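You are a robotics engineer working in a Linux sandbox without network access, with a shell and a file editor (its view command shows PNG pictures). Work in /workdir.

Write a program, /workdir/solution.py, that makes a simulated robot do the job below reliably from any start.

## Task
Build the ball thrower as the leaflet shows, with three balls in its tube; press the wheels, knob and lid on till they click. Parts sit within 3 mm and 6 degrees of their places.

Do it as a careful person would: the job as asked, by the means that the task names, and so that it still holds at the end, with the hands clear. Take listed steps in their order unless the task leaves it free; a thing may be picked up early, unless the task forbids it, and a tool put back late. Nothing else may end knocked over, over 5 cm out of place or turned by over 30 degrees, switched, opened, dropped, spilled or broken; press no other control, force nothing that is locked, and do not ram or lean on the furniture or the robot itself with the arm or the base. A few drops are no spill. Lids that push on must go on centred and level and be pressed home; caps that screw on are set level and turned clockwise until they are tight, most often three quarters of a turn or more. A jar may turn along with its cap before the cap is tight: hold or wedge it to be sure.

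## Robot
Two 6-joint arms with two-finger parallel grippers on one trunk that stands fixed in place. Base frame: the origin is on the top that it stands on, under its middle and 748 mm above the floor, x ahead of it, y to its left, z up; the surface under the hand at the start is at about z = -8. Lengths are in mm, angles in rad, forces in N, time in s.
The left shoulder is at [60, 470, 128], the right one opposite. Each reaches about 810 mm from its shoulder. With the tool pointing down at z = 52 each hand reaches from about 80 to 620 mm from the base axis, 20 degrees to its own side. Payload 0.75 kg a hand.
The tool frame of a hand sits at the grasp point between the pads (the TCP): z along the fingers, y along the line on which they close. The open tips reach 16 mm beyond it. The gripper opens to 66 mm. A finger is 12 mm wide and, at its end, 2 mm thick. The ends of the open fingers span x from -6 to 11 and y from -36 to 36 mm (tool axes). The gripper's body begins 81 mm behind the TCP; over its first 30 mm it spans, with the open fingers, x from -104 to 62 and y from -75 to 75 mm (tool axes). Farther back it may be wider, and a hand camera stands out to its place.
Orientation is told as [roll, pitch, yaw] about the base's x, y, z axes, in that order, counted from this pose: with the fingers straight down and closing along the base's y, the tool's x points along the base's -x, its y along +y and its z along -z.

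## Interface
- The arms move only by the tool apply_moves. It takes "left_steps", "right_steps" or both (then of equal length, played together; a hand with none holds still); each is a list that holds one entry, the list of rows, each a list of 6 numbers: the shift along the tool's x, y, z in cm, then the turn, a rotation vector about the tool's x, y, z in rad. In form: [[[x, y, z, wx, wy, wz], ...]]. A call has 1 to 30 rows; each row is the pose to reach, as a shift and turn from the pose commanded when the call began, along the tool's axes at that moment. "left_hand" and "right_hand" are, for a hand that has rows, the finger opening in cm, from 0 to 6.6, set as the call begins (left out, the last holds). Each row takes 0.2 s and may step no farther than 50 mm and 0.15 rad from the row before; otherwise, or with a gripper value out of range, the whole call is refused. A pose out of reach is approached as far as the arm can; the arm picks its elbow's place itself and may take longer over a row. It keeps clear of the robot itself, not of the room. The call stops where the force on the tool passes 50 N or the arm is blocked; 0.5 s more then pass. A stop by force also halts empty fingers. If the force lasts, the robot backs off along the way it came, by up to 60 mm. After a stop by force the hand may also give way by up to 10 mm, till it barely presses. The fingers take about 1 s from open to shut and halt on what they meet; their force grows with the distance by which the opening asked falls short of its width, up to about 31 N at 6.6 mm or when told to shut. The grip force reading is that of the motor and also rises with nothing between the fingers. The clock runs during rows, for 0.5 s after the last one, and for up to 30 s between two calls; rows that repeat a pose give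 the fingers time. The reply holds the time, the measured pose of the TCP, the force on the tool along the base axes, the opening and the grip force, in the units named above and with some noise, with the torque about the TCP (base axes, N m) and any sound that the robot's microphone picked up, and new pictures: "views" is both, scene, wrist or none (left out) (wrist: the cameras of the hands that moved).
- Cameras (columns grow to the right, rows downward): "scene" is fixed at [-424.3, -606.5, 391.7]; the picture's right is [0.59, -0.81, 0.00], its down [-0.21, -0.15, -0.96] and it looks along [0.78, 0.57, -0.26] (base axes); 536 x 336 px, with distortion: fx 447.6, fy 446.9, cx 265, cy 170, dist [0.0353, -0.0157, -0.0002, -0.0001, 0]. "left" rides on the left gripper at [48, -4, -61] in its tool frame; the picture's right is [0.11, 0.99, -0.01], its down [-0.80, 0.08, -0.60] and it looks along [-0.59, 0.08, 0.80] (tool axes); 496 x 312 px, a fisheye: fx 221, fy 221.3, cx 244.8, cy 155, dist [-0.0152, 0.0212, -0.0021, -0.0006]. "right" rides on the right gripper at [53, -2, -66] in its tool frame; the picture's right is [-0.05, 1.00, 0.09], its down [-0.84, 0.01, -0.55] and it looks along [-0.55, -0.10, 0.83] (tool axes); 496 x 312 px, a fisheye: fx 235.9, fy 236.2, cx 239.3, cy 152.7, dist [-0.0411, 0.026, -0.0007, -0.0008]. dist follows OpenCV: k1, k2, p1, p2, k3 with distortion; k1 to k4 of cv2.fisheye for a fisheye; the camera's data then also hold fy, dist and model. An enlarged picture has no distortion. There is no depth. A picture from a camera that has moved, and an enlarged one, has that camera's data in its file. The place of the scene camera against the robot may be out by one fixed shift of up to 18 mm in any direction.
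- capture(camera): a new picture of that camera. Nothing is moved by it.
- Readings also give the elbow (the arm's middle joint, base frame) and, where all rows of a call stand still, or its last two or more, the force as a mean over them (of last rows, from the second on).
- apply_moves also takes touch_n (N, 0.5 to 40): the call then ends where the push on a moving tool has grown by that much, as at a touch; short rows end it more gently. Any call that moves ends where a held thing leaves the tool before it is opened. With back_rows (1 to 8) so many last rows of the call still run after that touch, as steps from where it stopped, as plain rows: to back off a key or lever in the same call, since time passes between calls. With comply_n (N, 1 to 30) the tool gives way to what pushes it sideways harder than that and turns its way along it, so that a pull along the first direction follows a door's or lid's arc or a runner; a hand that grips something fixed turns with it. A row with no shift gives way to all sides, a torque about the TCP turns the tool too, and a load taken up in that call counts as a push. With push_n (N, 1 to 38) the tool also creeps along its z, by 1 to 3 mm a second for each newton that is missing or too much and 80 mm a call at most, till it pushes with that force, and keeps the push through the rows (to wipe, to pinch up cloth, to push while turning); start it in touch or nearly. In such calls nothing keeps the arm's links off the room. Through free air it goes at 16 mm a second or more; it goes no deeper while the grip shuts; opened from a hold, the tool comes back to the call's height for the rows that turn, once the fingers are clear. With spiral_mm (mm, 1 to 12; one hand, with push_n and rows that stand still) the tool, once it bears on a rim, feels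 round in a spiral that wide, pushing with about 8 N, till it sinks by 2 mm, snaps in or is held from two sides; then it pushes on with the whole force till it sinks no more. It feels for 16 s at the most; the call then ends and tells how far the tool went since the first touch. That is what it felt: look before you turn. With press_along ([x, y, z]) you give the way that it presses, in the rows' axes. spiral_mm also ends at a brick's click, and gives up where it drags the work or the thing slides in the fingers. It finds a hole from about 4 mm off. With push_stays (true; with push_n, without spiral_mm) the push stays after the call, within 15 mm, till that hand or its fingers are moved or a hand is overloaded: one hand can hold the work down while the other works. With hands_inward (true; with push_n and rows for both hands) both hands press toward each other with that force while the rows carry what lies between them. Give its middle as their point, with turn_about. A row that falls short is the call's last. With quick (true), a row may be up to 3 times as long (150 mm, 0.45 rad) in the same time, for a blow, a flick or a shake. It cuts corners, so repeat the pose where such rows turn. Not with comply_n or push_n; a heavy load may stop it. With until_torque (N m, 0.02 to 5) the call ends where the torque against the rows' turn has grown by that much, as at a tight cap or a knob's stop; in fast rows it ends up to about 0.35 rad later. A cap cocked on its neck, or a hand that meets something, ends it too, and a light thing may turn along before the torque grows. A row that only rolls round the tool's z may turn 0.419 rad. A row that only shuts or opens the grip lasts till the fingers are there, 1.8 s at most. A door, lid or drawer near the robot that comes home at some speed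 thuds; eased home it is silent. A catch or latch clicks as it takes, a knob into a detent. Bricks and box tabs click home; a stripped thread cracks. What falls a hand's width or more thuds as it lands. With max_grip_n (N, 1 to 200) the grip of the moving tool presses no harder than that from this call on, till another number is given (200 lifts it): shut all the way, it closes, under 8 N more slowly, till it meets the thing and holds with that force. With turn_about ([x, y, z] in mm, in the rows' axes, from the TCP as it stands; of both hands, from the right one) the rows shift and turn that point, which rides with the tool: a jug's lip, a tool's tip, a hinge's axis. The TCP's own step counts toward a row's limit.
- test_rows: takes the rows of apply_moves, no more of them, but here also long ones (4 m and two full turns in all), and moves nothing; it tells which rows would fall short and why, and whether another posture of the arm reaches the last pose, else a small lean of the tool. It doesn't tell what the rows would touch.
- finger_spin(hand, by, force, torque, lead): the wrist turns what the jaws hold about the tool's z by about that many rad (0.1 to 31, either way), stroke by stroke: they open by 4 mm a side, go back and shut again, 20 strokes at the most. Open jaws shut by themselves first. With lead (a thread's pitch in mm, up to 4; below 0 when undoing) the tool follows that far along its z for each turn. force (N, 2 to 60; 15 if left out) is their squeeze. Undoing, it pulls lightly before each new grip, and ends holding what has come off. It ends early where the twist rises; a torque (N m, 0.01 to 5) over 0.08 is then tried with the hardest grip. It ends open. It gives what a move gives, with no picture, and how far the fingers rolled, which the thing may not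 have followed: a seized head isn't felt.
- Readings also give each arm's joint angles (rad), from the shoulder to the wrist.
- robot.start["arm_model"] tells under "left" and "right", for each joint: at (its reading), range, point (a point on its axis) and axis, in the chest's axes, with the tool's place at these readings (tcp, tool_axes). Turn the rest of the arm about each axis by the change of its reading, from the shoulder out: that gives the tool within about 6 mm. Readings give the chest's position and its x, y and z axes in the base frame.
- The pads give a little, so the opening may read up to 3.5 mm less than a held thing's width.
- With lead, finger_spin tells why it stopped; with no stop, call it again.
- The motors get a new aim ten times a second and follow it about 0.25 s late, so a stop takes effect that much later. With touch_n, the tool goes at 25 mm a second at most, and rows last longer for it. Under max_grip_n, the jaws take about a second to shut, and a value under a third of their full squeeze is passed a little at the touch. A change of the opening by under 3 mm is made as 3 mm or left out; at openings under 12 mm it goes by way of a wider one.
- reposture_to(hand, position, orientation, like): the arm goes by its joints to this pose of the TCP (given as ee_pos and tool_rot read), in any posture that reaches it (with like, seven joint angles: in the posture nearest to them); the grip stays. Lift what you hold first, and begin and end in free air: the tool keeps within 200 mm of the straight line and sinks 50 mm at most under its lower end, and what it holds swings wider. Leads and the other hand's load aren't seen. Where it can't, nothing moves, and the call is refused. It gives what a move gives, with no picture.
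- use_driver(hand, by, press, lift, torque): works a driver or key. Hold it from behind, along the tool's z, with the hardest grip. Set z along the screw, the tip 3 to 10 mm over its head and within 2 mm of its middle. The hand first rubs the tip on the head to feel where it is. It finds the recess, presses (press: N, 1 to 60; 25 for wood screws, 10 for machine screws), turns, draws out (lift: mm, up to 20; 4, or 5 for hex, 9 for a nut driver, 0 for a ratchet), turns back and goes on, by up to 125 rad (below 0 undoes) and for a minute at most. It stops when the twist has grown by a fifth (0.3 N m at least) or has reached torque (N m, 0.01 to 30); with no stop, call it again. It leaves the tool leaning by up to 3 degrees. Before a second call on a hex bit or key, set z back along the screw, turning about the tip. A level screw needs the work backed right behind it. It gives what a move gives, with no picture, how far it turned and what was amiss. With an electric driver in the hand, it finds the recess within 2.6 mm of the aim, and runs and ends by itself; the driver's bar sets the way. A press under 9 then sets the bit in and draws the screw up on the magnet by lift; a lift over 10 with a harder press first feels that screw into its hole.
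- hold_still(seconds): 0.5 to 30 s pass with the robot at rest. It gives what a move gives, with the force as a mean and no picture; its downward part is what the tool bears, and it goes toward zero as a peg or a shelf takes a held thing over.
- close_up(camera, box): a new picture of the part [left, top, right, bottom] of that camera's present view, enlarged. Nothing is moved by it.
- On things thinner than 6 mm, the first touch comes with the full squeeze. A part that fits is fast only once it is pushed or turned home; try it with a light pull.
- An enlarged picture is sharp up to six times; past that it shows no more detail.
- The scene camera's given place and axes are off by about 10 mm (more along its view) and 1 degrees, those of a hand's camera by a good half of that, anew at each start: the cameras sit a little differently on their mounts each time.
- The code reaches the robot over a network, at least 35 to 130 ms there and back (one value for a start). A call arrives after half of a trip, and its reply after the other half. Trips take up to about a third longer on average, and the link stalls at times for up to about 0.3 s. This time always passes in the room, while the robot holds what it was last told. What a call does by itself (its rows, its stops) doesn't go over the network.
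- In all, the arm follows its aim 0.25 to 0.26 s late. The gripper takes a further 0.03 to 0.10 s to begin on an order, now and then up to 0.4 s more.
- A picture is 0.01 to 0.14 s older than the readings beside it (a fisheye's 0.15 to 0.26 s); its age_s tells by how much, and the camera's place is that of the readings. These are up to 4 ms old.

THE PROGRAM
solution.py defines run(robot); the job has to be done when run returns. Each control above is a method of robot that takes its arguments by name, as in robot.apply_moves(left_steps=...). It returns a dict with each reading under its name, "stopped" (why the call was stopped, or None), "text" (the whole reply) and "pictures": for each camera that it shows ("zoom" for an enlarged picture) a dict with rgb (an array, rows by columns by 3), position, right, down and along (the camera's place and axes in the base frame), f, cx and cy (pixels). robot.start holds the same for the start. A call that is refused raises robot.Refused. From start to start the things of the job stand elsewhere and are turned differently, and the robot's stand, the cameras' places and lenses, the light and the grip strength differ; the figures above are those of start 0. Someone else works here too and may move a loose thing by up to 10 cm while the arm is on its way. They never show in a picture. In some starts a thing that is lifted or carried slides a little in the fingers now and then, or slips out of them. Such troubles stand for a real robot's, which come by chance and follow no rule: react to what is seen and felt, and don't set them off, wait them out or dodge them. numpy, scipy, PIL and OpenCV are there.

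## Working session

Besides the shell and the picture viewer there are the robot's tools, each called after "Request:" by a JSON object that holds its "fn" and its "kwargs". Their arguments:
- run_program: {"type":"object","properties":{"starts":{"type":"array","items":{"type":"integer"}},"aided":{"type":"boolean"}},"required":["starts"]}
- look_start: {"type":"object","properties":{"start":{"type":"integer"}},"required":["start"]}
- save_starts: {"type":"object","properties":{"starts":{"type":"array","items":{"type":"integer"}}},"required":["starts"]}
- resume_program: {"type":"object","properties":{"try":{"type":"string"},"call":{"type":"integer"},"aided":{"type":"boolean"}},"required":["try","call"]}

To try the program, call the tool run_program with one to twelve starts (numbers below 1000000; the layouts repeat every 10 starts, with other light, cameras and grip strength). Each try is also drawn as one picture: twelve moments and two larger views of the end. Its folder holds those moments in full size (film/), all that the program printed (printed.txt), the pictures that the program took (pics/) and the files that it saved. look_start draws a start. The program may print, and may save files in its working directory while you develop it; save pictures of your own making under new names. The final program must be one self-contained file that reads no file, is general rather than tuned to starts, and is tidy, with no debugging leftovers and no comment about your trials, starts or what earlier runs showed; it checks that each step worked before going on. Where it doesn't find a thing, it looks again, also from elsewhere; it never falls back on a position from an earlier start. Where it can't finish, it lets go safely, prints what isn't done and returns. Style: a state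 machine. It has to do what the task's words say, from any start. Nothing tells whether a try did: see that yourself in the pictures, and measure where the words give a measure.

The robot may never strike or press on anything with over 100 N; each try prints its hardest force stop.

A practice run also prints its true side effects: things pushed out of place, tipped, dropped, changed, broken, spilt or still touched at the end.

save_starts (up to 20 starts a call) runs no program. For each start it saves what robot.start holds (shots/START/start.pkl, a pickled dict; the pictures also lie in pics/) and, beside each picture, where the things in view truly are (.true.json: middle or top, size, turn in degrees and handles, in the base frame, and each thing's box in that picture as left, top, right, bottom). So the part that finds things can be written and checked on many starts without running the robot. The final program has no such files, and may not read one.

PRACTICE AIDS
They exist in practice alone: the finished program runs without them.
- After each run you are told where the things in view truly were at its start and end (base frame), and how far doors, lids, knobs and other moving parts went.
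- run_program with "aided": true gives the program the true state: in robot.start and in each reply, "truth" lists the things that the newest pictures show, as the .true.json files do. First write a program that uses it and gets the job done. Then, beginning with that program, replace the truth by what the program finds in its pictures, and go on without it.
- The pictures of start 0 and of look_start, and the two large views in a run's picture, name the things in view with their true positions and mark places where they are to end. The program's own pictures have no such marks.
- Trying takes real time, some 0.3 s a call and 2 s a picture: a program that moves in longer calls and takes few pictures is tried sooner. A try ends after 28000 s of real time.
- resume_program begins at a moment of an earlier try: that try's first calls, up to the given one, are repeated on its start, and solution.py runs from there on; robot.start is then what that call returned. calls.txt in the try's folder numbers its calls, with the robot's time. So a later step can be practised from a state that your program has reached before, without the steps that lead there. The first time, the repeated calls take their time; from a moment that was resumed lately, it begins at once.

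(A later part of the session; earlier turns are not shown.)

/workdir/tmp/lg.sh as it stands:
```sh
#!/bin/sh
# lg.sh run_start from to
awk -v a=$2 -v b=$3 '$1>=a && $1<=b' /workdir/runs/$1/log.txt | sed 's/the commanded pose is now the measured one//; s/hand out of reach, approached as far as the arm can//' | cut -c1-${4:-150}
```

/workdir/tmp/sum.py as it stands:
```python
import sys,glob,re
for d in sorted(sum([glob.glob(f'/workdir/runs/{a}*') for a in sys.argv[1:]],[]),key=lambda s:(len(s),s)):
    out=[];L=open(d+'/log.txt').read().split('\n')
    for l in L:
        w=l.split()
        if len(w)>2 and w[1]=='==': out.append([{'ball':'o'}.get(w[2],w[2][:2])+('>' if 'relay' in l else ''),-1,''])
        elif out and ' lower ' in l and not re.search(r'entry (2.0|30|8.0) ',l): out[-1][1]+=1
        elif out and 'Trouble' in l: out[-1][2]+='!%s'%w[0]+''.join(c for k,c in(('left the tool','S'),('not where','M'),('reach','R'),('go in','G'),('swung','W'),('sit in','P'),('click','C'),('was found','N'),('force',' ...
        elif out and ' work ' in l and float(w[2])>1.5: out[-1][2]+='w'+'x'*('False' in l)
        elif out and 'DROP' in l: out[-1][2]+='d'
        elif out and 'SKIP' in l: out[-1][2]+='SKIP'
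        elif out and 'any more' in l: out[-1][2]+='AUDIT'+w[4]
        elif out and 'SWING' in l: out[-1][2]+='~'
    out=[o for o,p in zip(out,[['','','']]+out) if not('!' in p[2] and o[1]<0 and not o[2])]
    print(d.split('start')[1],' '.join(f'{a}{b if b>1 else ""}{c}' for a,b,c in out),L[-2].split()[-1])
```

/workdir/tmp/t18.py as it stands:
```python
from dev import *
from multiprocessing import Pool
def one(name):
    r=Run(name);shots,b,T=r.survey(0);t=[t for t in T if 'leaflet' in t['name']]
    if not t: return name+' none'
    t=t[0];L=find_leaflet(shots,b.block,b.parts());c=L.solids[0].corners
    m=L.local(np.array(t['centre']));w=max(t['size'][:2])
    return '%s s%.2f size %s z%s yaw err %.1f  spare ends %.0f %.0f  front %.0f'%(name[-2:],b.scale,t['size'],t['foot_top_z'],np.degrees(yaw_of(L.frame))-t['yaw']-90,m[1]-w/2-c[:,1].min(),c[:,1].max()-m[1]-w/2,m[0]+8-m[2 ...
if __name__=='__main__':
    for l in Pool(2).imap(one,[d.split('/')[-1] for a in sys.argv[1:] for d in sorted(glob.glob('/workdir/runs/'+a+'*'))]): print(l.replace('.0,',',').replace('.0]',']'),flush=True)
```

Request:
{"fn": "run_program", "kwargs": {"starts": [78,79,80,81,82,83,84,85,86,87,88,89], "aided": true}}

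```text
start 78: the program ran to its end; ended at 2818 s after 1788 calls; force stops 0; side effects: none; picture: runs/035_start78/film.png
truly, at the start (base frame, mm): thrower base middle [270.0, 40.0, 61.0], turned -97.0 degrees; white ball chute middle [282.0, 326.0, 15.0], turned -86.0 degrees; wheel motor middle [163.0, -167.0, 26.0], turned -112.0 degrees; wheel motor middle [328.0, -238.0, 26.0], turned -120.0 degrees; orange ramp middle [202.0, -246.0, 23.0], turned 79.0 degrees; red wheel guard middle [444.0, -228.0, 40.0], turned 2.0 degrees; battery pack middle [147.0, 275.0, 22.0], turned -94.0 degrees; clear feed tube middle [378.0, 395.0, 63.0], turned -104.0 degrees; yellow practice ball middle [469.0, 331.0, 25.0], turned -120.0 degrees; yellow practice ball middle [463.0, 259.0, 25.0], turned -95.0 degrees; yellow practice ball middle [457.0, 186.0, 25.0], turned -95.0 degrees; green throwing wheel middle [249.0, -146.0, 5.0], turned -84.0 degrees; green throwing wheel middle [382.0, -176.0, 5.0], turned -91.0 degrees; white speed knob middle [368.0, 234.0, 6.0], turned -125.0 degrees; blue tube lid middle [354.0, 308.0, 5.0], turned -90.0 degrees; ball holder middle [463.0, 259.0, 1.0], turned -95.0 degrees
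truly, at the end (base frame, mm): thrower base middle [270.0, 40.0, 61.0], turned -97.0 degrees; white ball chute middle [269.0, 29.0, 47.0], turned 83.0 degrees; wheel motor middle [216.0, 4.0, 58.0], turned -15.0 degrees; wheel motor middle [314.0, -7.0, 58.0], turned -172.0 degrees; orange ramp middle [258.0, -66.0, 54.0], turned -96.0 degrees; red wheel guard middle [265.0, -2.0, 72.0], turned -97.0 degrees; battery pack middle [209.0, 141.0, 53.0], turned -97.0 degrees; clear feed tube middle [281.0, 131.0, 175.0], turned -140.0 degrees; yellow practice ball middle [468.0, 331.0, 25.0], turned -120.0 degrees; yellow practice ball middle [279.0, 130.0, 170.0], turned -114.0 degrees; yellow practice ball middle [282.0, 131.0, 128.0], turned -117.0 degrees; green throwing wheel middle [314.0, -7.0, 82.0], turned -166.0 degrees; green throwing wheel middle [216.0, 4.0, 82.0], turned -83.0 degrees; white speed knob middle [202.0, 69.0, 41.0], turned 49.0 degrees; blue tube lid middle [354.0, 308.0, 5.0], turned -90.0 degrees; ball holder middle [462.0, 258.0, 1.0], turned -95.0 degrees
Trouble: no ball was found
Trouble: no ball was found
Trouble: no ball was found
Trouble: no ball was found
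Trouble: no ball was found
Trouble: no ball was found
Trouble: no ball was found
Trouble: no ball was found
Not done: ball, lid

start 79: the program ran to its end; ended at 3051 s after 1969 calls; force stops 0; side effects: none; picture: runs/035_start79/film.png
truly, at the start (base frame, mm): thrower base middle [316.0, 47.0, 58.0], turned -98.0 degrees; white ball chute middle [177.0, 274.0, 15.0], turned -125.0 degrees; wheel motor middle [113.0, -68.0, 25.0], turned -98.0 degrees; wheel motor middle [99.0, -159.0, 25.0], turned -67.0 degrees; orange ramp middle [328.0, -200.0, 22.0], turned -58.0 degrees; red wheel guard middle [484.0, -119.0, 39.0], turned 10.0 degrees; battery pack middle [209.0, 417.0, 21.0], turned -87.0 degrees; clear feed tube middle [301.0, 422.0, 60.0], turned -111.0 degrees; yellow practice ball middle [422.0, 424.0, 26.0], turned -51.0 degrees; yellow practice ball middle [436.0, 357.0, 26.0], turned -78.0 degrees; yellow practice ball middle [450.0, 291.0, 26.0], turned 167.0 degrees; green throwing wheel middle [246.0, -129.0, 4.0], turned -77.0 degrees; green throwing wheel middle [378.0, -147.0, 4.0], turned -108.0 degrees; white speed knob middle [234.0, 253.0, 5.0], turned -104.0 degrees; blue tube lid middle [278.0, 350.0, 5.0], turned -67.0 degrees; ball holder middle [436.0, 357.0, 2.0], turned -78.0 degrees
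truly, at the end (base frame, mm): thrower base middle [316.0, 47.0, 58.0], turned -98.0 degrees; white ball chute middle [315.0, 37.0, 45.0], turned -98.0 degrees; wheel motor middle [357.0, 2.0, 55.0], turned -16.0 degrees; wheel motor middle [264.0, 14.0, 55.0], turned 29.0 degrees; orange ramp middle [302.0, -54.0, 52.0], turned -98.0 degrees; red wheel guard middle [310.0, 8.0, 69.0], turned -98.0 degrees; battery pack middle [259.0, 144.0, 51.0], turned -98.0 degrees; clear feed tube middle [328.0, 133.0, 167.0], turned -148.0 degrees; yellow practice ball middle [327.0, 132.0, 162.0], turned 88.0 degrees; yellow practice ball middle [328.0, 134.0, 123.0], turned -99.0 degrees; yellow practice ball middle [328.0, 134.0, 202.0], turned 130.0 degrees; green throwing wheel middle [357.0, 2.0, 78.0], turned -144.0 degrees; green throwing wheel middle [264.0, 14.0, 78.0], turned -161.0 degrees; white speed knob middle [252.0, 75.0, 39.0], turned -111.0 degrees; blue tube lid middle [328.0, 133.0, 228.0], turned -43.0 degrees; ball holder middle [434.0, 357.0, 2.0], turned -78.0 degrees
The ball does not seem to be in its seat any more.
Trouble: no ball was found
Trouble: no ball was found
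Trouble: no ball was found
Trouble: no ball was found
Trouble: no ball was found
Trouble: no ball was found
Trouble: no ball was found
Not done: ball

start 80: the program ran to its end; ended at 5229 s after 3604 calls; force stops 0; side effects: none; picture: runs/035_start80/film.png
truly, at the start (base frame, mm): thrower base middle [305.0, 43.0, 60.0], turned -91.0 degrees; white ball chute middle [82.0, 229.0, 13.0], turned -42.0 degrees; wheel motor middle [155.0, -180.0, 24.0], turned -113.0 degrees; wheel motor middle [172.0, -280.0, 24.0], turned -99.0 degrees; orange ramp middle [189.0, 434.0, 21.0], turned 17.0 degrees; red wheel guard middle [493.0, -216.0, 39.0], turned -19.0 degrees; battery pack middle [387.0, -252.0, 20.0], turned -168.0 degrees; clear feed tube middle [263.0, 400.0, 62.0], turned -96.0 degrees; yellow practice ball middle [414.0, 379.0, 22.0], turned 27.0 degrees; yellow practice ball middle [405.0, 338.0, 24.0], turned 119.0 degrees; yellow practice ball middle [382.0, 274.0, 24.0], turned -115.0 degrees; green throwing wheel middle [273.0, -229.0, 2.0], turned -109.0 degrees; green throwing wheel middle [392.0, -186.0, 2.0], turned -106.0 degrees; white speed knob middle [171.0, 237.0, 3.0], turned -53.0 degrees; blue tube lid middle [247.0, 286.0, 2.0], turned -75.0 degrees; leaflet middle [563.0, 123.0, 117.0], turned -96.0 degrees
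truly, at the end (base frame, mm): thrower base middle [305.0, 43.0, 60.0], turned -91.0 degrees; white ball chute middle [305.0, 32.0, 45.0], turned -91.0 degrees; wheel motor middle [254.0, 1.0, 56.0], turned -10.0 degrees; wheel motor middle [355.0, -1.0, 56.0], turned -164.0 degrees; orange ramp middle [303.0, -66.0, 53.0], turned -91.0 degrees; red wheel guard middle [304.0, 0.0, 71.0], turned 89.0 degrees; battery pack middle [233.0, 140.0, 52.0], turned -91.0 degrees; clear feed tube middle [308.0, 136.0, 177.0], turned -142.0 degrees; yellow practice ball middle [308.0, 137.0, 214.0], turned -9.0 degrees; yellow practice ball middle [308.0, 137.0, 129.0], turned 148.0 degrees; yellow practice ball middle [308.0, 134.0, 171.0], turned -151.0 degrees; green throwing wheel middle [355.0, -1.0, 81.0], turned -95.0 degrees; green throwing wheel middle [254.0, 1.0, 81.0], turned 163.0 degrees; white speed knob middle [233.0, 66.0, 39.0], turned 64.0 degrees; blue tube lid middle [308.0, 136.0, 242.0], turned 155.0 degrees; ball holder middle [403.0, 337.0, -1.0], turned -110.0 degrees
Trouble: the right arm stopped: stopped in row 5 (right hand): the held thing left the tool; the commanded pose is now the measured one
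Trouble: the right arm stopped: stopped in row 8 (right hand): the held thing left the tool; the commanded pose is now the measured one
Trouble: the right arm stopped: stopped in row 7 (right hand): the held thing left the tool; the commanded pose is now the measured one
Trouble: the ball does not sit in its place
Trouble: the left arm stopped: stopped in row 18 (left hand): the held thing left the tool; the commanded pose is now the measured one
Trouble: the lid is not where it was
The ball does not seem to be in its seat any more.
Trouble: no ball was found
Trouble: no ball was found
Trouble: no ball was found
Trouble: no ball was found
Trouble: no ball was found
Trouble: no ball was found
Trouble: no ball was found
Not done: ball

start 81: the program ran to its end; ended at 1654 s after 1323 calls; force stops 0; side effects: none; picture: runs/035_start81/film.png
truly, at the start (base frame, mm): thrower base middle [342.0, 44.0, 62.0], turned -88.0 degrees; white ball chute middle [174.0, 281.0, 16.0], turned -94.0 degrees; wheel motor middle [184.0, -56.0, 27.0], turned -82.0 degrees; wheel motor middle [199.0, -125.0, 27.0], turned -107.0 degrees; orange ramp middle [458.0, -252.0, 24.0], turned -96.0 degrees; red wheel guard middle [543.0, -209.0, 42.0], turned -2.0 degrees; battery pack middle [96.0, 317.0, 23.0], turned -64.0 degrees; clear feed tube middle [265.0, 416.0, 64.0], turned -107.0 degrees; yellow practice ball middle [386.0, 379.0, 28.0], turned -98.0 degrees; yellow practice ball middle [376.0, 310.0, 28.0], turned -101.0 degrees; yellow practice ball middle [367.0, 241.0, 28.0], turned 136.0 degrees; green throwing wheel middle [316.0, -179.0, 5.0], turned -124.0 degrees; green throwing wheel middle [390.0, -149.0, 5.0], turned -76.0 degrees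; white speed knob middle [280.0, 263.0, 6.0], turned -99.0 degrees; blue tube lid middle [285.0, 329.0, 6.0], turned -93.0 degrees; ball holder middle [376.0, 310.0, 3.0], turned -98.0 degrees
truly, at the end (base frame, mm): thrower base middle [342.0, 44.0, 62.0], turned -88.0 degrees; white ball chute middle [342.0, 34.0, 48.0], turned -88.0 degrees; wheel motor middle [393.0, 3.0, 59.0], turned -36.0 degrees; wheel motor middle [294.0, 1.0, 59.0], turned 75.0 degrees; orange ramp middle [345.0, -62.0, 56.0], turned -88.0 degrees; red wheel guard middle [344.0, 2.0, 73.0], turned -89.0 degrees; battery pack middle [266.0, 136.0, 55.0], turned 92.0 degrees; clear feed tube middle [339.0, 136.0, 177.0], turned -136.0 degrees; yellow practice ball middle [339.0, 138.0, 214.0], turned -142.0 degrees; yellow practice ball middle [340.0, 138.0, 130.0], turned -88.0 degrees; yellow practice ball middle [339.0, 135.0, 172.0], turned 129.0 degrees; green throwing wheel middle [393.0, 3.0, 83.0], turned -107.0 degrees; green throwing wheel middle [294.0, 1.0, 83.0], turned 30.0 degrees; white speed knob middle [270.0, 63.0, 42.0], turned -81.0 degrees; blue tube lid middle [339.0, 136.0, 241.0], turned -168.0 degrees; ball holder middle [376.0, 310.0, 3.0], turned -98.0 degrees
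Trouble: the motor is not where it was
The ball thrower is built.

start 82: the program ran to its end; ended at 1841 s after 1362 calls; force stops 0; side effects: none; picture: runs/035_start82/film.png
truly, at the start (base frame, mm): thrower base middle [319.0, 36.0, 58.0], turned -95.0 degrees; white ball chute middle [118.0, 221.0, 16.0], turned -92.0 degrees; wheel motor middle [271.0, 410.0, 26.0], turned -74.0 degrees; wheel motor middle [194.0, -258.0, 26.0], turned -91.0 degrees; orange ramp middle [316.0, -275.0, 23.0], turned -106.0 degrees; red wheel guard middle [427.0, -271.0, 39.0], turned 15.0 degrees; battery pack middle [192.0, -167.0, 22.0], turned -68.0 degrees; clear feed tube middle [357.0, 355.0, 59.0], turned -119.0 degrees; yellow practice ball middle [476.0, 339.0, 26.0], turned 75.0 degrees; yellow practice ball middle [465.0, 271.0, 26.0], turned -99.0 degrees; yellow practice ball middle [454.0, 204.0, 26.0], turned -149.0 degrees; green throwing wheel middle [260.0, -203.0, 6.0], turned -106.0 degrees; green throwing wheel middle [339.0, -218.0, 6.0], turned -106.0 degrees; white speed knob middle [252.0, 221.0, 7.0], turned -112.0 degrees; blue tube lid middle [314.0, 273.0, 6.0], turned -70.0 degrees; leaflet middle [621.0, -37.0, 127.0], turned -93.0 degrees
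truly, at the end (base frame, mm): thrower base middle [319.0, 36.0, 58.0], turned -95.0 degrees; white ball chute middle [318.0, 27.0, 45.0], turned 85.0 degrees; wheel motor middle [271.0, 1.0, 55.0], turned -4.0 degrees; wheel motor middle [360.0, -7.0, 55.0], turned -155.0 degrees; orange ramp middle [311.0, -61.0, 52.0], turned -95.0 degrees; red wheel guard middle [316.0, -3.0, 68.0], turned -95.0 degrees; battery pack middle [261.0, 126.0, 51.0], turned 85.0 degrees; clear feed tube middle [327.0, 119.0, 162.0], turned -154.0 degrees; yellow practice ball middle [327.0, 119.0, 119.0], turned 7.0 degrees; yellow practice ball middle [328.0, 119.0, 158.0], turned -136.0 degrees; yellow practice ball middle [326.0, 118.0, 196.0], turned -174.0 degrees; green throwing wheel middle [360.0, -7.0, 77.0], turned 113.0 degrees; green throwing wheel middle [271.0, 1.0, 77.0], turned -140.0 degrees; white speed knob middle [256.0, 60.0, 40.0], turned -105.0 degrees; blue tube lid middle [327.0, 119.0, 220.0], turned -91.0 degrees; ball holder middle [466.0, 272.0, 4.0], turned -99.0 degrees
Trouble: the right arm stopped: stopped in row 5 (right hand): the held thing left the tool; the commanded pose is now the measured one
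The ball thrower is built.

start 83: the program ran to its end; ended at 3354 s after 2284 calls; force stops 0; side effects: none; picture: runs/035_start83/film.png
truly, at the start (base frame, mm): thrower base middle [292.0, 4.0, 53.0], turned -108.0 degrees; white ball chute middle [88.0, 235.0, 13.0], turned -44.0 degrees; wheel motor middle [91.0, -49.0, 23.0], turned -69.0 degrees; wheel motor middle [111.0, -222.0, 23.0], turned -111.0 degrees; orange ramp middle [373.0, -265.0, 20.0], turned -76.0 degrees; red wheel guard middle [436.0, -295.0, 35.0], turned -2.0 degrees; battery pack middle [112.0, 345.0, 19.0], turned -118.0 degrees; clear feed tube middle [200.0, 370.0, 55.0], turned -98.0 degrees; yellow practice ball middle [382.0, 368.0, 24.0], turned 24.0 degrees; yellow practice ball middle [363.0, 301.0, 24.0], turned 94.0 degrees; yellow practice ball middle [344.0, 234.0, 24.0], turned 176.0 degrees; green throwing wheel middle [205.0, -190.0, 3.0], turned -121.0 degrees; green throwing wheel middle [287.0, -228.0, 3.0], turned -139.0 degrees; white speed knob middle [211.0, 221.0, 4.0], turned -48.0 degrees; blue tube lid middle [244.0, 302.0, 3.0], turned -77.0 degrees; ball holder middle [363.0, 301.0, 2.0], turned -106.0 degrees
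truly, at the end (base frame, mm): thrower base middle [292.0, 4.0, 53.0], turned -108.0 degrees; white ball chute middle [289.0, -5.0, 41.0], turned 72.0 degrees; wheel motor middle [239.0, -17.0, 50.0], turned 138.0 degrees; wheel motor middle [321.0, -45.0, 50.0], turned 156.0 degrees; orange ramp middle [263.0, -85.0, 48.0], turned -108.0 degrees; red wheel guard middle [281.0, -30.0, 63.0], turned -108.0 degrees; battery pack middle [257.0, 104.0, 47.0], turned -108.0 degrees; clear feed tube middle [317.0, 82.0, 155.0], turned -131.0 degrees; yellow practice ball middle [316.0, 82.0, 113.0], turned -24.0 degrees; yellow practice ball middle [316.0, 82.0, 187.0], turned 72.0 degrees; yellow practice ball middle [319.0, 82.0, 150.0], turned 163.0 degrees; green throwing wheel middle [239.0, -17.0, 72.0], turned 162.0 degrees; green throwing wheel middle [321.0, -45.0, 72.0], turned -171.0 degrees; white speed knob middle [238.0, 42.0, 36.0], turned -81.0 degrees; blue tube lid middle [317.0, 82.0, 211.0], turned -34.0 degrees; ball holder middle [363.0, 300.0, 2.0], turned -106.0 degrees
The ball does not seem to be in its seat any more.
Trouble: no ball was found
Trouble: no ball was found
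Trouble: no ball was found
Trouble: no ball was found
Trouble: no ball was found
Trouble: no ball was found
Trouble: no ball was found
Not done: ball

start 84: the program ran to its end; ended at 1770 s after 1361 calls; force stops 0; side effects: none; picture: runs/035_start84/film.png
truly, at the start (base frame, mm): thrower base middle [374.0, 82.0, 57.0], turned -84.0 degrees; white ball chute middle [267.0, 309.0, 14.0], turned -99.0 degrees; wheel motor middle [165.0, -57.0, 24.0], turned -66.0 degrees; wheel motor middle [356.0, -214.0, 24.0], turned -66.0 degrees; orange ramp middle [162.0, 345.0, 21.0], turned -169.0 degrees; red wheel guard middle [485.0, -167.0, 38.0], turned 23.0 degrees; battery pack middle [433.0, -218.0, 20.0], turned -6.0 degrees; clear feed tube middle [271.0, 449.0, 59.0], turned -108.0 degrees; yellow practice ball middle [457.0, 481.0, 23.0], turned 22.0 degrees; yellow practice ball middle [440.0, 408.0, 23.0], turned 51.0 degrees; yellow practice ball middle [423.0, 335.0, 23.0], turned -69.0 degrees; green throwing wheel middle [295.0, -122.0, 3.0], turned -83.0 degrees; green throwing wheel middle [370.0, -120.0, 3.0], turned -83.0 degrees; white speed knob middle [343.0, 361.0, 4.0], turned -82.0 degrees; blue tube lid middle [357.0, 284.0, 3.0], turned -102.0 degrees; leaflet middle [635.0, 88.0, 118.0], turned -83.0 degrees
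truly, at the end (base frame, mm): thrower base middle [374.0, 82.0, 57.0], turned -84.0 degrees; white ball chute middle [375.0, 71.0, 44.0], turned -84.0 degrees; wheel motor middle [425.0, 47.0, 54.0], turned 14.0 degrees; wheel motor middle [331.0, 38.0, 54.0], turned -61.0 degrees; orange ramp middle [384.0, -21.0, 51.0], turned -84.0 degrees; red wheel guard middle [378.0, 42.0, 68.0], turned -85.0 degrees; battery pack middle [295.0, 165.0, 50.0], turned -84.0 degrees; clear feed tube middle [365.0, 170.0, 168.0], turned -147.0 degrees; yellow practice ball middle [366.0, 170.0, 163.0], turned -14.0 degrees; yellow practice ball middle [364.0, 170.0, 123.0], turned 25.0 degrees; yellow practice ball middle [363.0, 170.0, 202.0], turned -89.0 degrees; green throwing wheel middle [425.0, 47.0, 78.0], turned 163.0 degrees; green throwing wheel middle [331.0, 38.0, 78.0], turned -108.0 degrees; white speed knob middle [304.0, 95.0, 38.0], turned -121.0 degrees; blue tube lid middle [365.0, 170.0, 229.0], turned 38.0 degrees; ball holder middle [440.0, 407.0, 0.0], turned -103.0 degrees
The ball thrower is built.

start 85: the program ran to its end; ended at 3365 s after 2286 calls; force stops 0; side effects: none; picture: runs/035_start85/film.png
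truly, at the start (base frame, mm): thrower base middle [368.0, 1.0, 54.0], turned -91.0 degrees; white ball chute middle [100.0, 135.0, 14.0], turned -93.0 degrees; wheel motor middle [199.0, -110.0, 24.0], turned -79.0 degrees; wheel motor middle [129.0, -229.0, 24.0], turned -112.0 degrees; orange ramp middle [163.0, 358.0, 21.0], turned 165.0 degrees; red wheel guard middle [405.0, -261.0, 36.0], turned -13.0 degrees; battery pack middle [262.0, -256.0, 20.0], turned 8.0 degrees; clear feed tube middle [259.0, 337.0, 56.0], turned -113.0 degrees; yellow practice ball middle [488.0, 315.0, 23.0], turned -109.0 degrees; yellow practice ball middle [465.0, 247.0, 23.0], turned -109.0 degrees; yellow practice ball middle [442.0, 179.0, 23.0], turned -50.0 degrees; green throwing wheel middle [152.0, -177.0, 4.0], turned -74.0 degrees; green throwing wheel middle [326.0, -193.0, 4.0], turned -65.0 degrees; white speed knob middle [184.0, 129.0, 5.0], turned -68.0 degrees; blue tube lid middle [323.0, 317.0, 4.0], turned -131.0 degrees; ball holder middle [465.0, 247.0, 2.0], turned -109.0 degrees
truly, at the end (base frame, mm): thrower base middle [368.0, 1.0, 54.0], turned -91.0 degrees; white ball chute middle [368.0, -8.0, 42.0], turned 89.0 degrees; wheel motor middle [324.0, -35.0, 51.0], turned -154.0 degrees; wheel motor middle [411.0, -36.0, 51.0], turned 172.0 degrees; orange ramp middle [367.0, -93.0, 49.0], turned -91.0 degrees; red wheel guard middle [368.0, -36.0, 64.0], turned -91.0 degrees; battery pack middle [305.0, 85.0, 48.0], turned 89.0 degrees; clear feed tube middle [370.0, 83.0, 156.0], turned -128.0 degrees; yellow practice ball middle [370.0, 81.0, 114.0], turned -20.0 degrees; yellow practice ball middle [371.0, 83.0, 151.0], turned 52.0 degrees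; yellow practice ball middle [369.0, 83.0, 188.0], turned 123.0 degrees; green throwing wheel middle [411.0, -36.0, 73.0], turned -104.0 degrees; green throwing wheel middle [324.0, -35.0, 73.0], turned -65.0 degrees; white speed knob middle [306.0, 21.0, 37.0], turned -83.0 degrees; blue tube lid middle [370.0, 83.0, 212.0], turned -100.0 degrees; ball holder middle [465.0, 247.0, 2.0], turned -109.0 degrees
The ball does not seem to be in its seat any more.
Trouble: no ball was found
Trouble: no ball was found
Trouble: no ball was found
Trouble: no ball was found
Trouble: no ball was found
Trouble: no ball was found
Trouble: no ball was found
Not done: ball

start 86: the program ran to its end; ended at 1476 s after 1121 calls; force stops 0; side effects: none; picture: runs/035_start86/film.png
truly, at the start (base frame, mm): thrower base middle [259.0, 22.0, 58.0], turned -89.0 degrees; white ball chute middle [186.0, 290.0, 16.0], turned -85.0 degrees; wheel motor middle [199.0, -140.0, 27.0], turned -118.0 degrees; wheel motor middle [66.0, -117.0, 27.0], turned -143.0 degrees; orange ramp middle [355.0, -255.0, 24.0], turned -70.0 degrees; red wheel guard middle [493.0, -188.0, 39.0], turned -40.0 degrees; battery pack middle [228.0, 399.0, 23.0], turned -60.0 degrees; clear feed tube middle [291.0, 381.0, 60.0], turned -72.0 degrees; yellow practice ball middle [400.0, 407.0, 27.0], turned -98.0 degrees; yellow practice ball middle [389.0, 334.0, 27.0], turned 172.0 degrees; yellow practice ball middle [379.0, 261.0, 27.0], turned -65.0 degrees; green throwing wheel middle [270.0, -173.0, 6.0], turned -111.0 degrees; green throwing wheel middle [360.0, -190.0, 6.0], turned -107.0 degrees; white speed knob middle [286.0, 225.0, 7.0], turned -102.0 degrees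; blue tube lid middle [264.0, 295.0, 7.0], turned -95.0 degrees; leaflet middle [593.0, 125.0, 132.0], turned -106.0 degrees
truly, at the end (base frame, mm): thrower base middle [259.0, 22.0, 58.0], turned -89.0 degrees; white ball chute middle [259.0, 13.0, 45.0], turned -89.0 degrees; wheel motor middle [214.0, -16.0, 55.0], turned -29.0 degrees; wheel motor middle [304.0, -15.0, 55.0], turned 128.0 degrees; orange ramp middle [260.0, -75.0, 52.0], turned -90.0 degrees; red wheel guard middle [259.0, -16.0, 68.0], turned -89.0 degrees; battery pack middle [191.0, 107.0, 51.0], turned -89.0 degrees; clear feed tube middle [258.0, 107.0, 164.0], turned -117.0 degrees; yellow practice ball middle [257.0, 107.0, 159.0], turned -130.0 degrees; yellow practice ball middle [259.0, 107.0, 120.0], turned 145.0 degrees; yellow practice ball middle [257.0, 107.0, 197.0], turned -100.0 degrees; green throwing wheel middle [304.0, -15.0, 77.0], turned 134.0 degrees; green throwing wheel middle [214.0, -16.0, 77.0], turned 148.0 degrees; white speed knob middle [193.0, 41.0, 40.0], turned -131.0 degrees; blue tube lid middle [258.0, 107.0, 222.0], turned -140.0 degrees; ball holder middle [386.0, 332.0, 4.0], turned -98.0 degrees
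The ball thrower is built.

start 87: the program ran to its end; ended at 1505 s after 1143 calls; force stops 0; side effects: none; picture: runs/035_start87/film.png
truly, at the start (base frame, mm): thrower base middle [361.0, 104.0, 63.0], turned -90.0 degrees; white ball chute middle [213.0, 352.0, 19.0], turned -59.0 degrees; wheel motor middle [151.0, 49.0, 30.0], turned -107.0 degrees; wheel motor middle [313.0, -209.0, 30.0], turned -128.0 degrees; orange ramp middle [417.0, -176.0, 27.0], turned -64.0 degrees; red wheel guard middle [497.0, -137.0, 43.0], turned 11.0 degrees; battery pack middle [269.0, 500.0, 26.0], turned -126.0 degrees; clear feed tube middle [304.0, 423.0, 65.0], turned -106.0 degrees; yellow practice ball middle [397.0, 452.0, 29.0], turned -74.0 degrees; yellow practice ball middle [418.0, 381.0, 29.0], turned -101.0 degrees; yellow practice ball middle [438.0, 311.0, 29.0], turned -119.0 degrees; green throwing wheel middle [320.0, -120.0, 8.0], turned -80.0 degrees; green throwing wheel middle [394.0, -92.0, 8.0], turned -79.0 degrees; white speed knob middle [335.0, 281.0, 9.0], turned -79.0 degrees; blue tube lid middle [301.0, 338.0, 9.0], turned -80.0 degrees; ball holder middle [418.0, 381.0, 6.0], turned -74.0 degrees
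truly, at the end (base frame, mm): thrower base middle [361.0, 104.0, 63.0], turned -90.0 degrees; white ball chute middle [362.0, 93.0, 49.0], turned 90.0 degrees; wheel motor middle [408.0, 64.0, 60.0], turned -32.0 degrees; wheel motor middle [314.0, 64.0, 60.0], turned -113.0 degrees; orange ramp middle [361.0, 2.0, 57.0], turned -90.0 degrees; red wheel guard middle [362.0, 64.0, 73.0], turned -90.0 degrees; battery pack middle [291.0, 194.0, 56.0], turned -90.0 degrees; clear feed tube middle [362.0, 192.0, 173.0], turned -136.0 degrees; yellow practice ball middle [364.0, 192.0, 168.0], turned -113.0 degrees; yellow practice ball middle [361.0, 192.0, 128.0], turned -131.0 degrees; yellow practice ball middle [361.0, 192.0, 208.0], turned -151.0 degrees; green throwing wheel middle [408.0, 64.0, 83.0], turned -50.0 degrees; green throwing wheel middle [314.0, 64.0, 83.0], turned -65.0 degrees; white speed knob middle [293.0, 124.0, 44.0], turned -49.0 degrees; blue tube lid middle [362.0, 192.0, 235.0], turned -96.0 degrees; ball holder middle [416.0, 382.0, 6.0], turned -73.0 degrees
The ball thrower is built.

start 88: the program ran to its end; ended at 2144 s after 1443 calls; force stops 0; side effects: none; picture: runs/035_start88/film.png
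truly, at the start (base frame, mm): thrower base middle [270.0, 40.0, 61.0], turned -97.0 degrees; white ball chute middle [282.0, 326.0, 15.0], turned -86.0 degrees; wheel motor middle [163.0, -167.0, 26.0], turned -112.0 degrees; wheel motor middle [328.0, -238.0, 26.0], turned -120.0 degrees; orange ramp middle [202.0, -246.0, 23.0], turned 79.0 degrees; red wheel guard middle [444.0, -228.0, 40.0], turned 2.0 degrees; battery pack middle [147.0, 275.0, 22.0], turned -94.0 degrees; clear feed tube middle [378.0, 395.0, 63.0], turned -104.0 degrees; yellow practice ball middle [469.0, 331.0, 25.0], turned -120.0 degrees; yellow practice ball middle [463.0, 259.0, 25.0], turned -95.0 degrees; yellow practice ball middle [457.0, 186.0, 25.0], turned -95.0 degrees; green throwing wheel middle [249.0, -146.0, 5.0], turned -84.0 degrees; green throwing wheel middle [382.0, -176.0, 5.0], turned -91.0 degrees; white speed knob middle [368.0, 234.0, 6.0], turned -125.0 degrees; blue tube lid middle [354.0, 308.0, 5.0], turned -90.0 degrees; ball holder middle [463.0, 259.0, 1.0], turned -95.0 degrees
truly, at the end (base frame, mm): thrower base middle [270.0, 40.0, 61.0], turned -97.0 degrees; white ball chute middle [268.0, 30.0, 47.0], turned 83.0 degrees; wheel motor middle [314.0, -8.0, 58.0], turned 165.0 degrees; wheel motor middle [217.0, 5.0, 58.0], turned 6.0 degrees; orange ramp middle [257.0, -65.0, 54.0], turned -97.0 degrees; red wheel guard middle [265.0, -1.0, 72.0], turned -97.0 degrees; battery pack middle [209.0, 141.0, 53.0], turned -96.0 degrees; clear feed tube middle [281.0, 130.0, 175.0], turned -141.0 degrees; yellow practice ball middle [281.0, 129.0, 128.0], turned -157.0 degrees; yellow practice ball middle [281.0, 132.0, 170.0], turned -118.0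 degrees; yellow practice ball middle [280.0, 129.0, 211.0], turned -120.0 degrees; green throwing wheel middle [314.0, -8.0, 82.0], turned -166.0 degrees; green throwing wheel middle [217.0, 5.0, 82.0], turned -83.0 degrees; white speed knob middle [202.0, 69.0, 41.0], turned 49.0 degrees; blue tube lid middle [281.0, 130.0, 238.0], turned -110.0 degrees; ball holder middle [461.0, 258.0, 1.0], turned -94.0 degrees
Trouble: the left arm stopped: stopped in row 9 (left hand): the held thing left the tool; the commanded pose is now the measured one
Trouble: the left arm stopped: stopped in row 20 (left hand): the held thing left the tool; the commanded pose is now the measured one
The ball thrower is built.

start 89: the program ran to its end; ended at 1680 s after 1293 calls; force stops 0; side effects: none; picture: runs/035_start89/film.png
truly, at the start (base frame, mm): thrower base middle [316.0, 47.0, 58.0], turned -98.0 degrees; white ball chute middle [177.0, 274.0, 15.0], turned -125.0 degrees; wheel motor middle [113.0, -68.0, 25.0], turned -98.0 degrees; wheel motor middle [99.0, -159.0, 25.0], turned -67.0 degrees; orange ramp middle [328.0, -200.0, 22.0], turned -58.0 degrees; red wheel guard middle [484.0, -119.0, 39.0], turned 10.0 degrees; battery pack middle [209.0, 417.0, 21.0], turned -87.0 degrees; clear feed tube middle [301.0, 422.0, 60.0], turned -111.0 degrees; yellow practice ball middle [422.0, 424.0, 26.0], turned -51.0 degrees; yellow practice ball middle [436.0, 357.0, 26.0], turned -78.0 degrees; yellow practice ball middle [450.0, 291.0, 26.0], turned 167.0 degrees; green throwing wheel middle [246.0, -129.0, 4.0], turned -77.0 degrees; green throwing wheel middle [378.0, -147.0, 4.0], turned -108.0 degrees; white speed knob middle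 [234.0, 253.0, 5.0], turned -104.0 degrees; blue tube lid middle [278.0, 350.0, 5.0], turned -67.0 degrees; ball holder middle [436.0, 357.0, 2.0], turned -78.0 degrees
truly, at the end (base frame, mm): thrower base middle [316.0, 47.0, 58.0], turned -98.0 degrees; white ball chute middle [315.0, 37.0, 45.0], turned -97.0 degrees; wheel motor middle [264.0, 14.0, 55.0], turned 114.0 degrees; wheel motor middle [357.0, 1.0, 55.0], turned -162.0 degrees; orange ramp middle [303.0, -53.0, 52.0], turned -98.0 degrees; red wheel guard middle [311.0, 8.0, 69.0], turned -98.0 degrees; battery pack middle [259.0, 144.0, 51.0], turned -98.0 degrees; clear feed tube middle [328.0, 133.0, 167.0], turned -149.0 degrees; yellow practice ball middle [330.0, 133.0, 161.0], turned -91.0 degrees; yellow practice ball middle [326.0, 133.0, 200.0], turned -121.0 degrees; yellow practice ball middle [327.0, 134.0, 123.0], turned 133.0 degrees; green throwing wheel middle [357.0, 1.0, 78.0], turned -144.0 degrees; green throwing wheel middle [264.0, 14.0, 78.0], turned -176.0 degrees; white speed knob middle [252.0, 75.0, 39.0], turned -110.0 degrees; blue tube lid middle [328.0, 133.0, 228.0], turned -149.0 degrees; ball holder middle [435.0, 360.0, 2.0], turned -78.0 degrees
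Trouble: the motor is not where it was
The ball thrower is built.
```

```bash
cd /workdir; python3 tmp/sum.py 035; grep -h "SURVEY\|IDENT" runs/035_start78/log.txt | cut -c1-330 | head -12; cat tmp/t14.py; cd tmp; python3 t18.py 035
```

```text
78 ch4 mo mo wh wh ra2 gu kn ba2 tu o!838N o!992N!1063N!1209N!1353N!1497N!1641N!1784N 2084
79 ch mo mo wh wh ra7 gu kn ba tu o o o liAUDITball!1178N!1250N!1392N!1533N!1678N!1822N!1965N 2292
80 ch mo!165S mo mo wh wh tu> ra> ra gu!1010S gu> gu kn ba> ba>!1445S ba> ba> ba> ba tu o!1955P o o li!2212S li> li>!2368M li> li> li2AUDITball!2784N!2863N!3006N!3153N!3302N!3449N!3600N 4044
81 ch mo mo!205M mo wh wh ra2 gu kn ba> ba~~~ tu o o o li 1475
82 ch4 mo mo2 wh2 wh3 ra gu kn ba>!686S ba> ba tu o o o li 1617
83 ch mo2 mo2 wh3 wh2 ra> ra12 gu kn ba> ba3 tu o o o liAUDITball!1466N!1541N!1687N!1832N!1985N!2132N!2279N 2409
84 ch mo mo wh wh ra> ra gu kn2 ba> ba tu o o o li 1515
85 ch mo mo wh wh ra> ra> ra3 gu kn ba tu o o o liAUDITball!1487N!1558N!1704N!1846N!1990N!2136N!2282N 2420
86 ch mo mo wh2 wh ra gu2 kn ba2 tu o o o li 1329
87 ch mo mo wh2 wh2 ra gu kn ba~~ tu o o o li 1334
88 ch3w mo mo wh wh ra gu kn ba!646S ba>!766S ba> ba> ba tu o o o li 1901
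89 ch mo!137M mo mo3 wh wh ra2 gu2 kn ba2 tu o o o li 1483
74 SURVEY 1.035 [270 40 -2.9] wheel[381 -175 7.3] wheel[249 -144 7.2] guard[443 -227 43] ramp[202 -244 24] ball[457 185 27] holder[463 256 5.2] lid[354 306 5.6] battery[147 274 23] chute[282 326 17.8] motor[327 -237 29] motor[163 -166 27] tube[378 394 64] knob[368 234 6.5]
909 SURVEY 1.035 [270 40 -2.9] ball[463 258 27] holder[462 258 2.2] lid[354 306 6.0]
1063 SURVEY 1.035 [270 39 -2.9] holder[462 255 1.8] lid[354 306 5.7]
1135 SURVEY 1.035 [270 40 -2.9] holder[462 257 1.5] lid[354 306 5.0]
1152  IDENT ball 4 0.49 [280 131 213] up [-.0 -.0 1.0]  true [1.0 .9 43] 39
1169  IDENT ball 4 0.50 [468 330 26] up [-.0 .0 1.0]  true [-.1 -1.0 .8] 0
1190  IDENT ball 4 0.17 [263 -69 57] up [-.0 .0 1.0] propped true [-19.1 -200 -71] 8
1209  IDENT ball 4 0.02 [451 262 17.9] up [-.0 -.0 1.0]  true [-17.5 -69 -7.1] 0
1279 SURVEY 1.035 [270 40 -2.9] holder[461 257 2.6] lid[354 306 6.8]
1296  IDENT ball 4 0.49 [280 129 214] up [.0 .0 1.0] propped true [.5 -.7 44] 39
1313  IDENT ball 4 0.53 [468 330 26] up [.0 .0 1.0]  true [-.2 -1.0 .7] 0
1333  IDENT ball 4 0.14 [262 -67 55] up [.0 -.0 1.0] propped true [-19.7 -198 -73] 8
from dev import *
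from multiprocessing import Pool
def one(name):
    r=Run(name);out=[]
    for rnd in sorted({d['round'] for d in r.S if d['state']=='survey'})[1:]:
        shots,b,T=r.survey(rnd)
        out.append('%d:'%len(b.fitted)+','.join(st.kind.name for st in b.fitted if not (st.kind is MOTOR and len(b.fitted)>4) and not b.still_sits(shots,st)))
    return name+' '+' '.join(out)
if __name__=='__main__':
    for l in Pool(2).imap(one,[d.split('/')[-1] for a in sys.argv[1:] for d in sorted(glob.glob('/workdir/runs/'+a+'*'))]): print(l,flush=True)
78 s1.03 size [413, 189, 261] z[-5, 256] yaw err 0.0  spare ends 46 71  front 29
79 s0.99 size [418, 192, 264] z[-4, 260] yaw err 0.0  spare ends 48 64  front 32
80 s1.07 size [395, 181, 249] z[-8, 242] yaw err -0.9  spare ends 62 73  front 28
81 s1.05 size [441, 202, 279] z[-4, 275] yaw err -1.6  spare ends 69 20  front 38
82 s0.95 size [411, 189, 260] z[-2, 257] yaw err -0.4  spare ends 52 67  front 28
83 s0.92 size [390, 179, 246] z[-5, 241] yaw err 1.6  spare ends 49 91  front 28
84 s1.01 size [391, 179, 247] z[-6, 241] yaw err -0.1  spare ends 58 81  front 28
85 s0.93 size [443, 203, 280] z[-4, 276] yaw err -1.4  spare ends -6 93  front 29
86 s0.95 size [424, 194, 268] z[-2, 265] yaw err -1.2  spare ends 61 45  front 30
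035_start87 none
88 s1.03 size [413, 189, 261] z[-5, 256] yaw err 0.0  spare ends 26 91  front 29
89 s0.99 size [418, 192, 264] z[-4, 260] yaw err 0.0  spare ends 49 63  front 31
```

```bash
cd /workdir && cat tmp/mont.py | head -20; ls runs/035_start78/*.jpg | grep -i ball | head -30 | xargs -n1 basename | tr '\n' ' '; tmp/lg.sh 035_start78 760 1000 120 | grep -i "ball\|match"
```

```text
import sys,cv2,numpy as np
def mont(files,out,cols=3,scale=1.0):
    ims=[cv2.imread(f) if isinstance(f,str) else f for f in files]
    ims=[cv2.resize(i,None,fx=scale,fy=scale,interpolation=cv2.INTER_CUBIC if scale>1 else cv2.INTER_AREA) for i in ims]
    h=max(i.shape[0] for i in ims);w=max(i.shape[1] for i in ims)
    rows=(len(ims)+cols-1)//cols
    M=np.zeros((rows*h,cols*w,3),np.uint8)
    for k,i in enumerate(ims):
        M[k//cols*h:k//cols*h+i.shape[0],k%cols*w:k%cols*w+i.shape[1]]=i
        if isinstance(files[k],str):
            cv2.putText(M,'/'.join(files[k].split('/')[-3:]),(k%cols*w+3,k//cols*h+12),0,0.4,(0,255,255),1)
    cv2.imwrite(out,M)
if __name__=='__main__':
    mont(sys.argv[4:],sys.argv[1],int(sys.argv[2]),float(sys.argv[3]))
d0756_approach_ball.jpg d0802_grasp_ball.jpg d0805_grasp_ball.jpg d0807_grasp_ball.jpg d0812_seat_ball.jpg d0814_seat_ball.jpg d0817_seat_ball.jpg d0819_seat_ball.jpg d0837_check_ball.jpg d0917_approach_ball.jpg d0956_grasp_ball.jpg d0959_grasp_ball.jpg d0961_grasp_ball.jpg d0967_seat_ball.jpg d0969_seat_ball.jpg d0972_seat_ball.jpg d0974_seat_ball.jpg d0991_check_ball.jpg d1152_ident_ball.jpg d1169_ident_ball.jpg d1190_ident_ball.jpg d1209_ident_ball.jpg d1296_ident_ball.jpg d1313_ident_ball.jpg d1333_ident_ball.jpg d1353_ident_ball.jpg d1442_ident_ball.jpg d1460_ident_ball.jpg d1479_ident_ball.jpg d1497_ident_ball.jpg 802   fit ball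 [-.4 -.2 .9] [-.0 .0 -.0] 0.66 39 agree 0.77 [.6 1.2 .1] 4
807   fit ball [-.1 -.3 .7] [-.0 .0 .0] 0.67 38 agree 0.80 [.6 1.4 -.4] 4
807   fit ball [-.1 -.2 .7] [-.5 .2 .0] 0.67 38 agree 0.80
814   fit ball [.2 -.1 -.3] [-.0 -.0 -.0] 0.69 40 agree 0.78 [2.1 -.0 -.3] 4
814   fit ball [.0 -.0 -.0] [-.0 -.0 .0] 0.63 36 agree 0.78
819   fit ball [.2 -.1 -.2] [-.0 -.0 -.0] 0.68 39 agree 0.78 [1.6 .7 -.4] 4
819   fit ball [-.0 -.0 -.1] [-.0 -.0 .0] 0.63 36 agree 0.78
831  SEATED ball tool [.3 1.3 .3] base [-1.1 .7 -.3] [-1.7 -2.1 3.2]
837   fit ball [.2 .3 4.2] [.0 .0 -.0] 0.87 20 agree 0.48
838 PRINT choose Trouble: no ball was found
909 SURVEY 1.035 [270 40 -2.9] ball[463 258 27] holder[462 258 2.2] lid[354 306 6.0]
909 == ball left  lean 0.12  t 1095
914   match [-.4 1.0 -2.1 .0 .0 .0] 0.44
917   fit ball [-.1 -.2 -.1] [.0 .0 -.0] 1.00 45 agree 0.65
956   fit ball [-.7 .2 .6] [.0 .0 -.0] 0.56 33 agree 0.81 [.0 1.8 -.3] 2
961   fit ball [-.6 .1 .6] [.0 .0 -.0] 0.62 36 agree 0.82 [.1 1.0 .4] 2
961   fit ball [-.5 -.0 .4] [-.1 1.1 .0] 0.61 35 agree 0.81
969   fit ball [-.1 .3 .3] [.0 .0 -.0] 0.59 35 agree 0.79 [1.8 -.4 -.2] 1
969   fit ball [.0 -.1 -.2] [-.1 -.0 .0] 0.56 32 agree 0.78
974   fit ball [-.0 .2 .1] [.0 -.0 -.0] 0.60 35 agree 0.79 [1.5 -.4 -.7] 2
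974   fit ball [.0 .1 .1] [.1 .0 -.0] 0.63 36 agree 0.79
985  SEATED ball tool [-.0 -.4 -1.4] base [.2 -.4 1.4] [2.4 1.6 -.2]
991   fit ball [1.4 -1.3 3.5] [-.1 -.1 .0] 0.94 16 agree 0.76
992 PRINT choose Trouble: no ball was found
```

```bash
cd /workdir && python3 tmp/mont.py tmp/m.png 2 0.7 runs/035_start78/d1169_ident_ball.jpg runs/035_start78/d1152_ident_ball.jpg runs/035_start78/d0917_approach_ball.jpg runs/035_start78/d0837_check_ball.jpg
```

```text
(no output)
```

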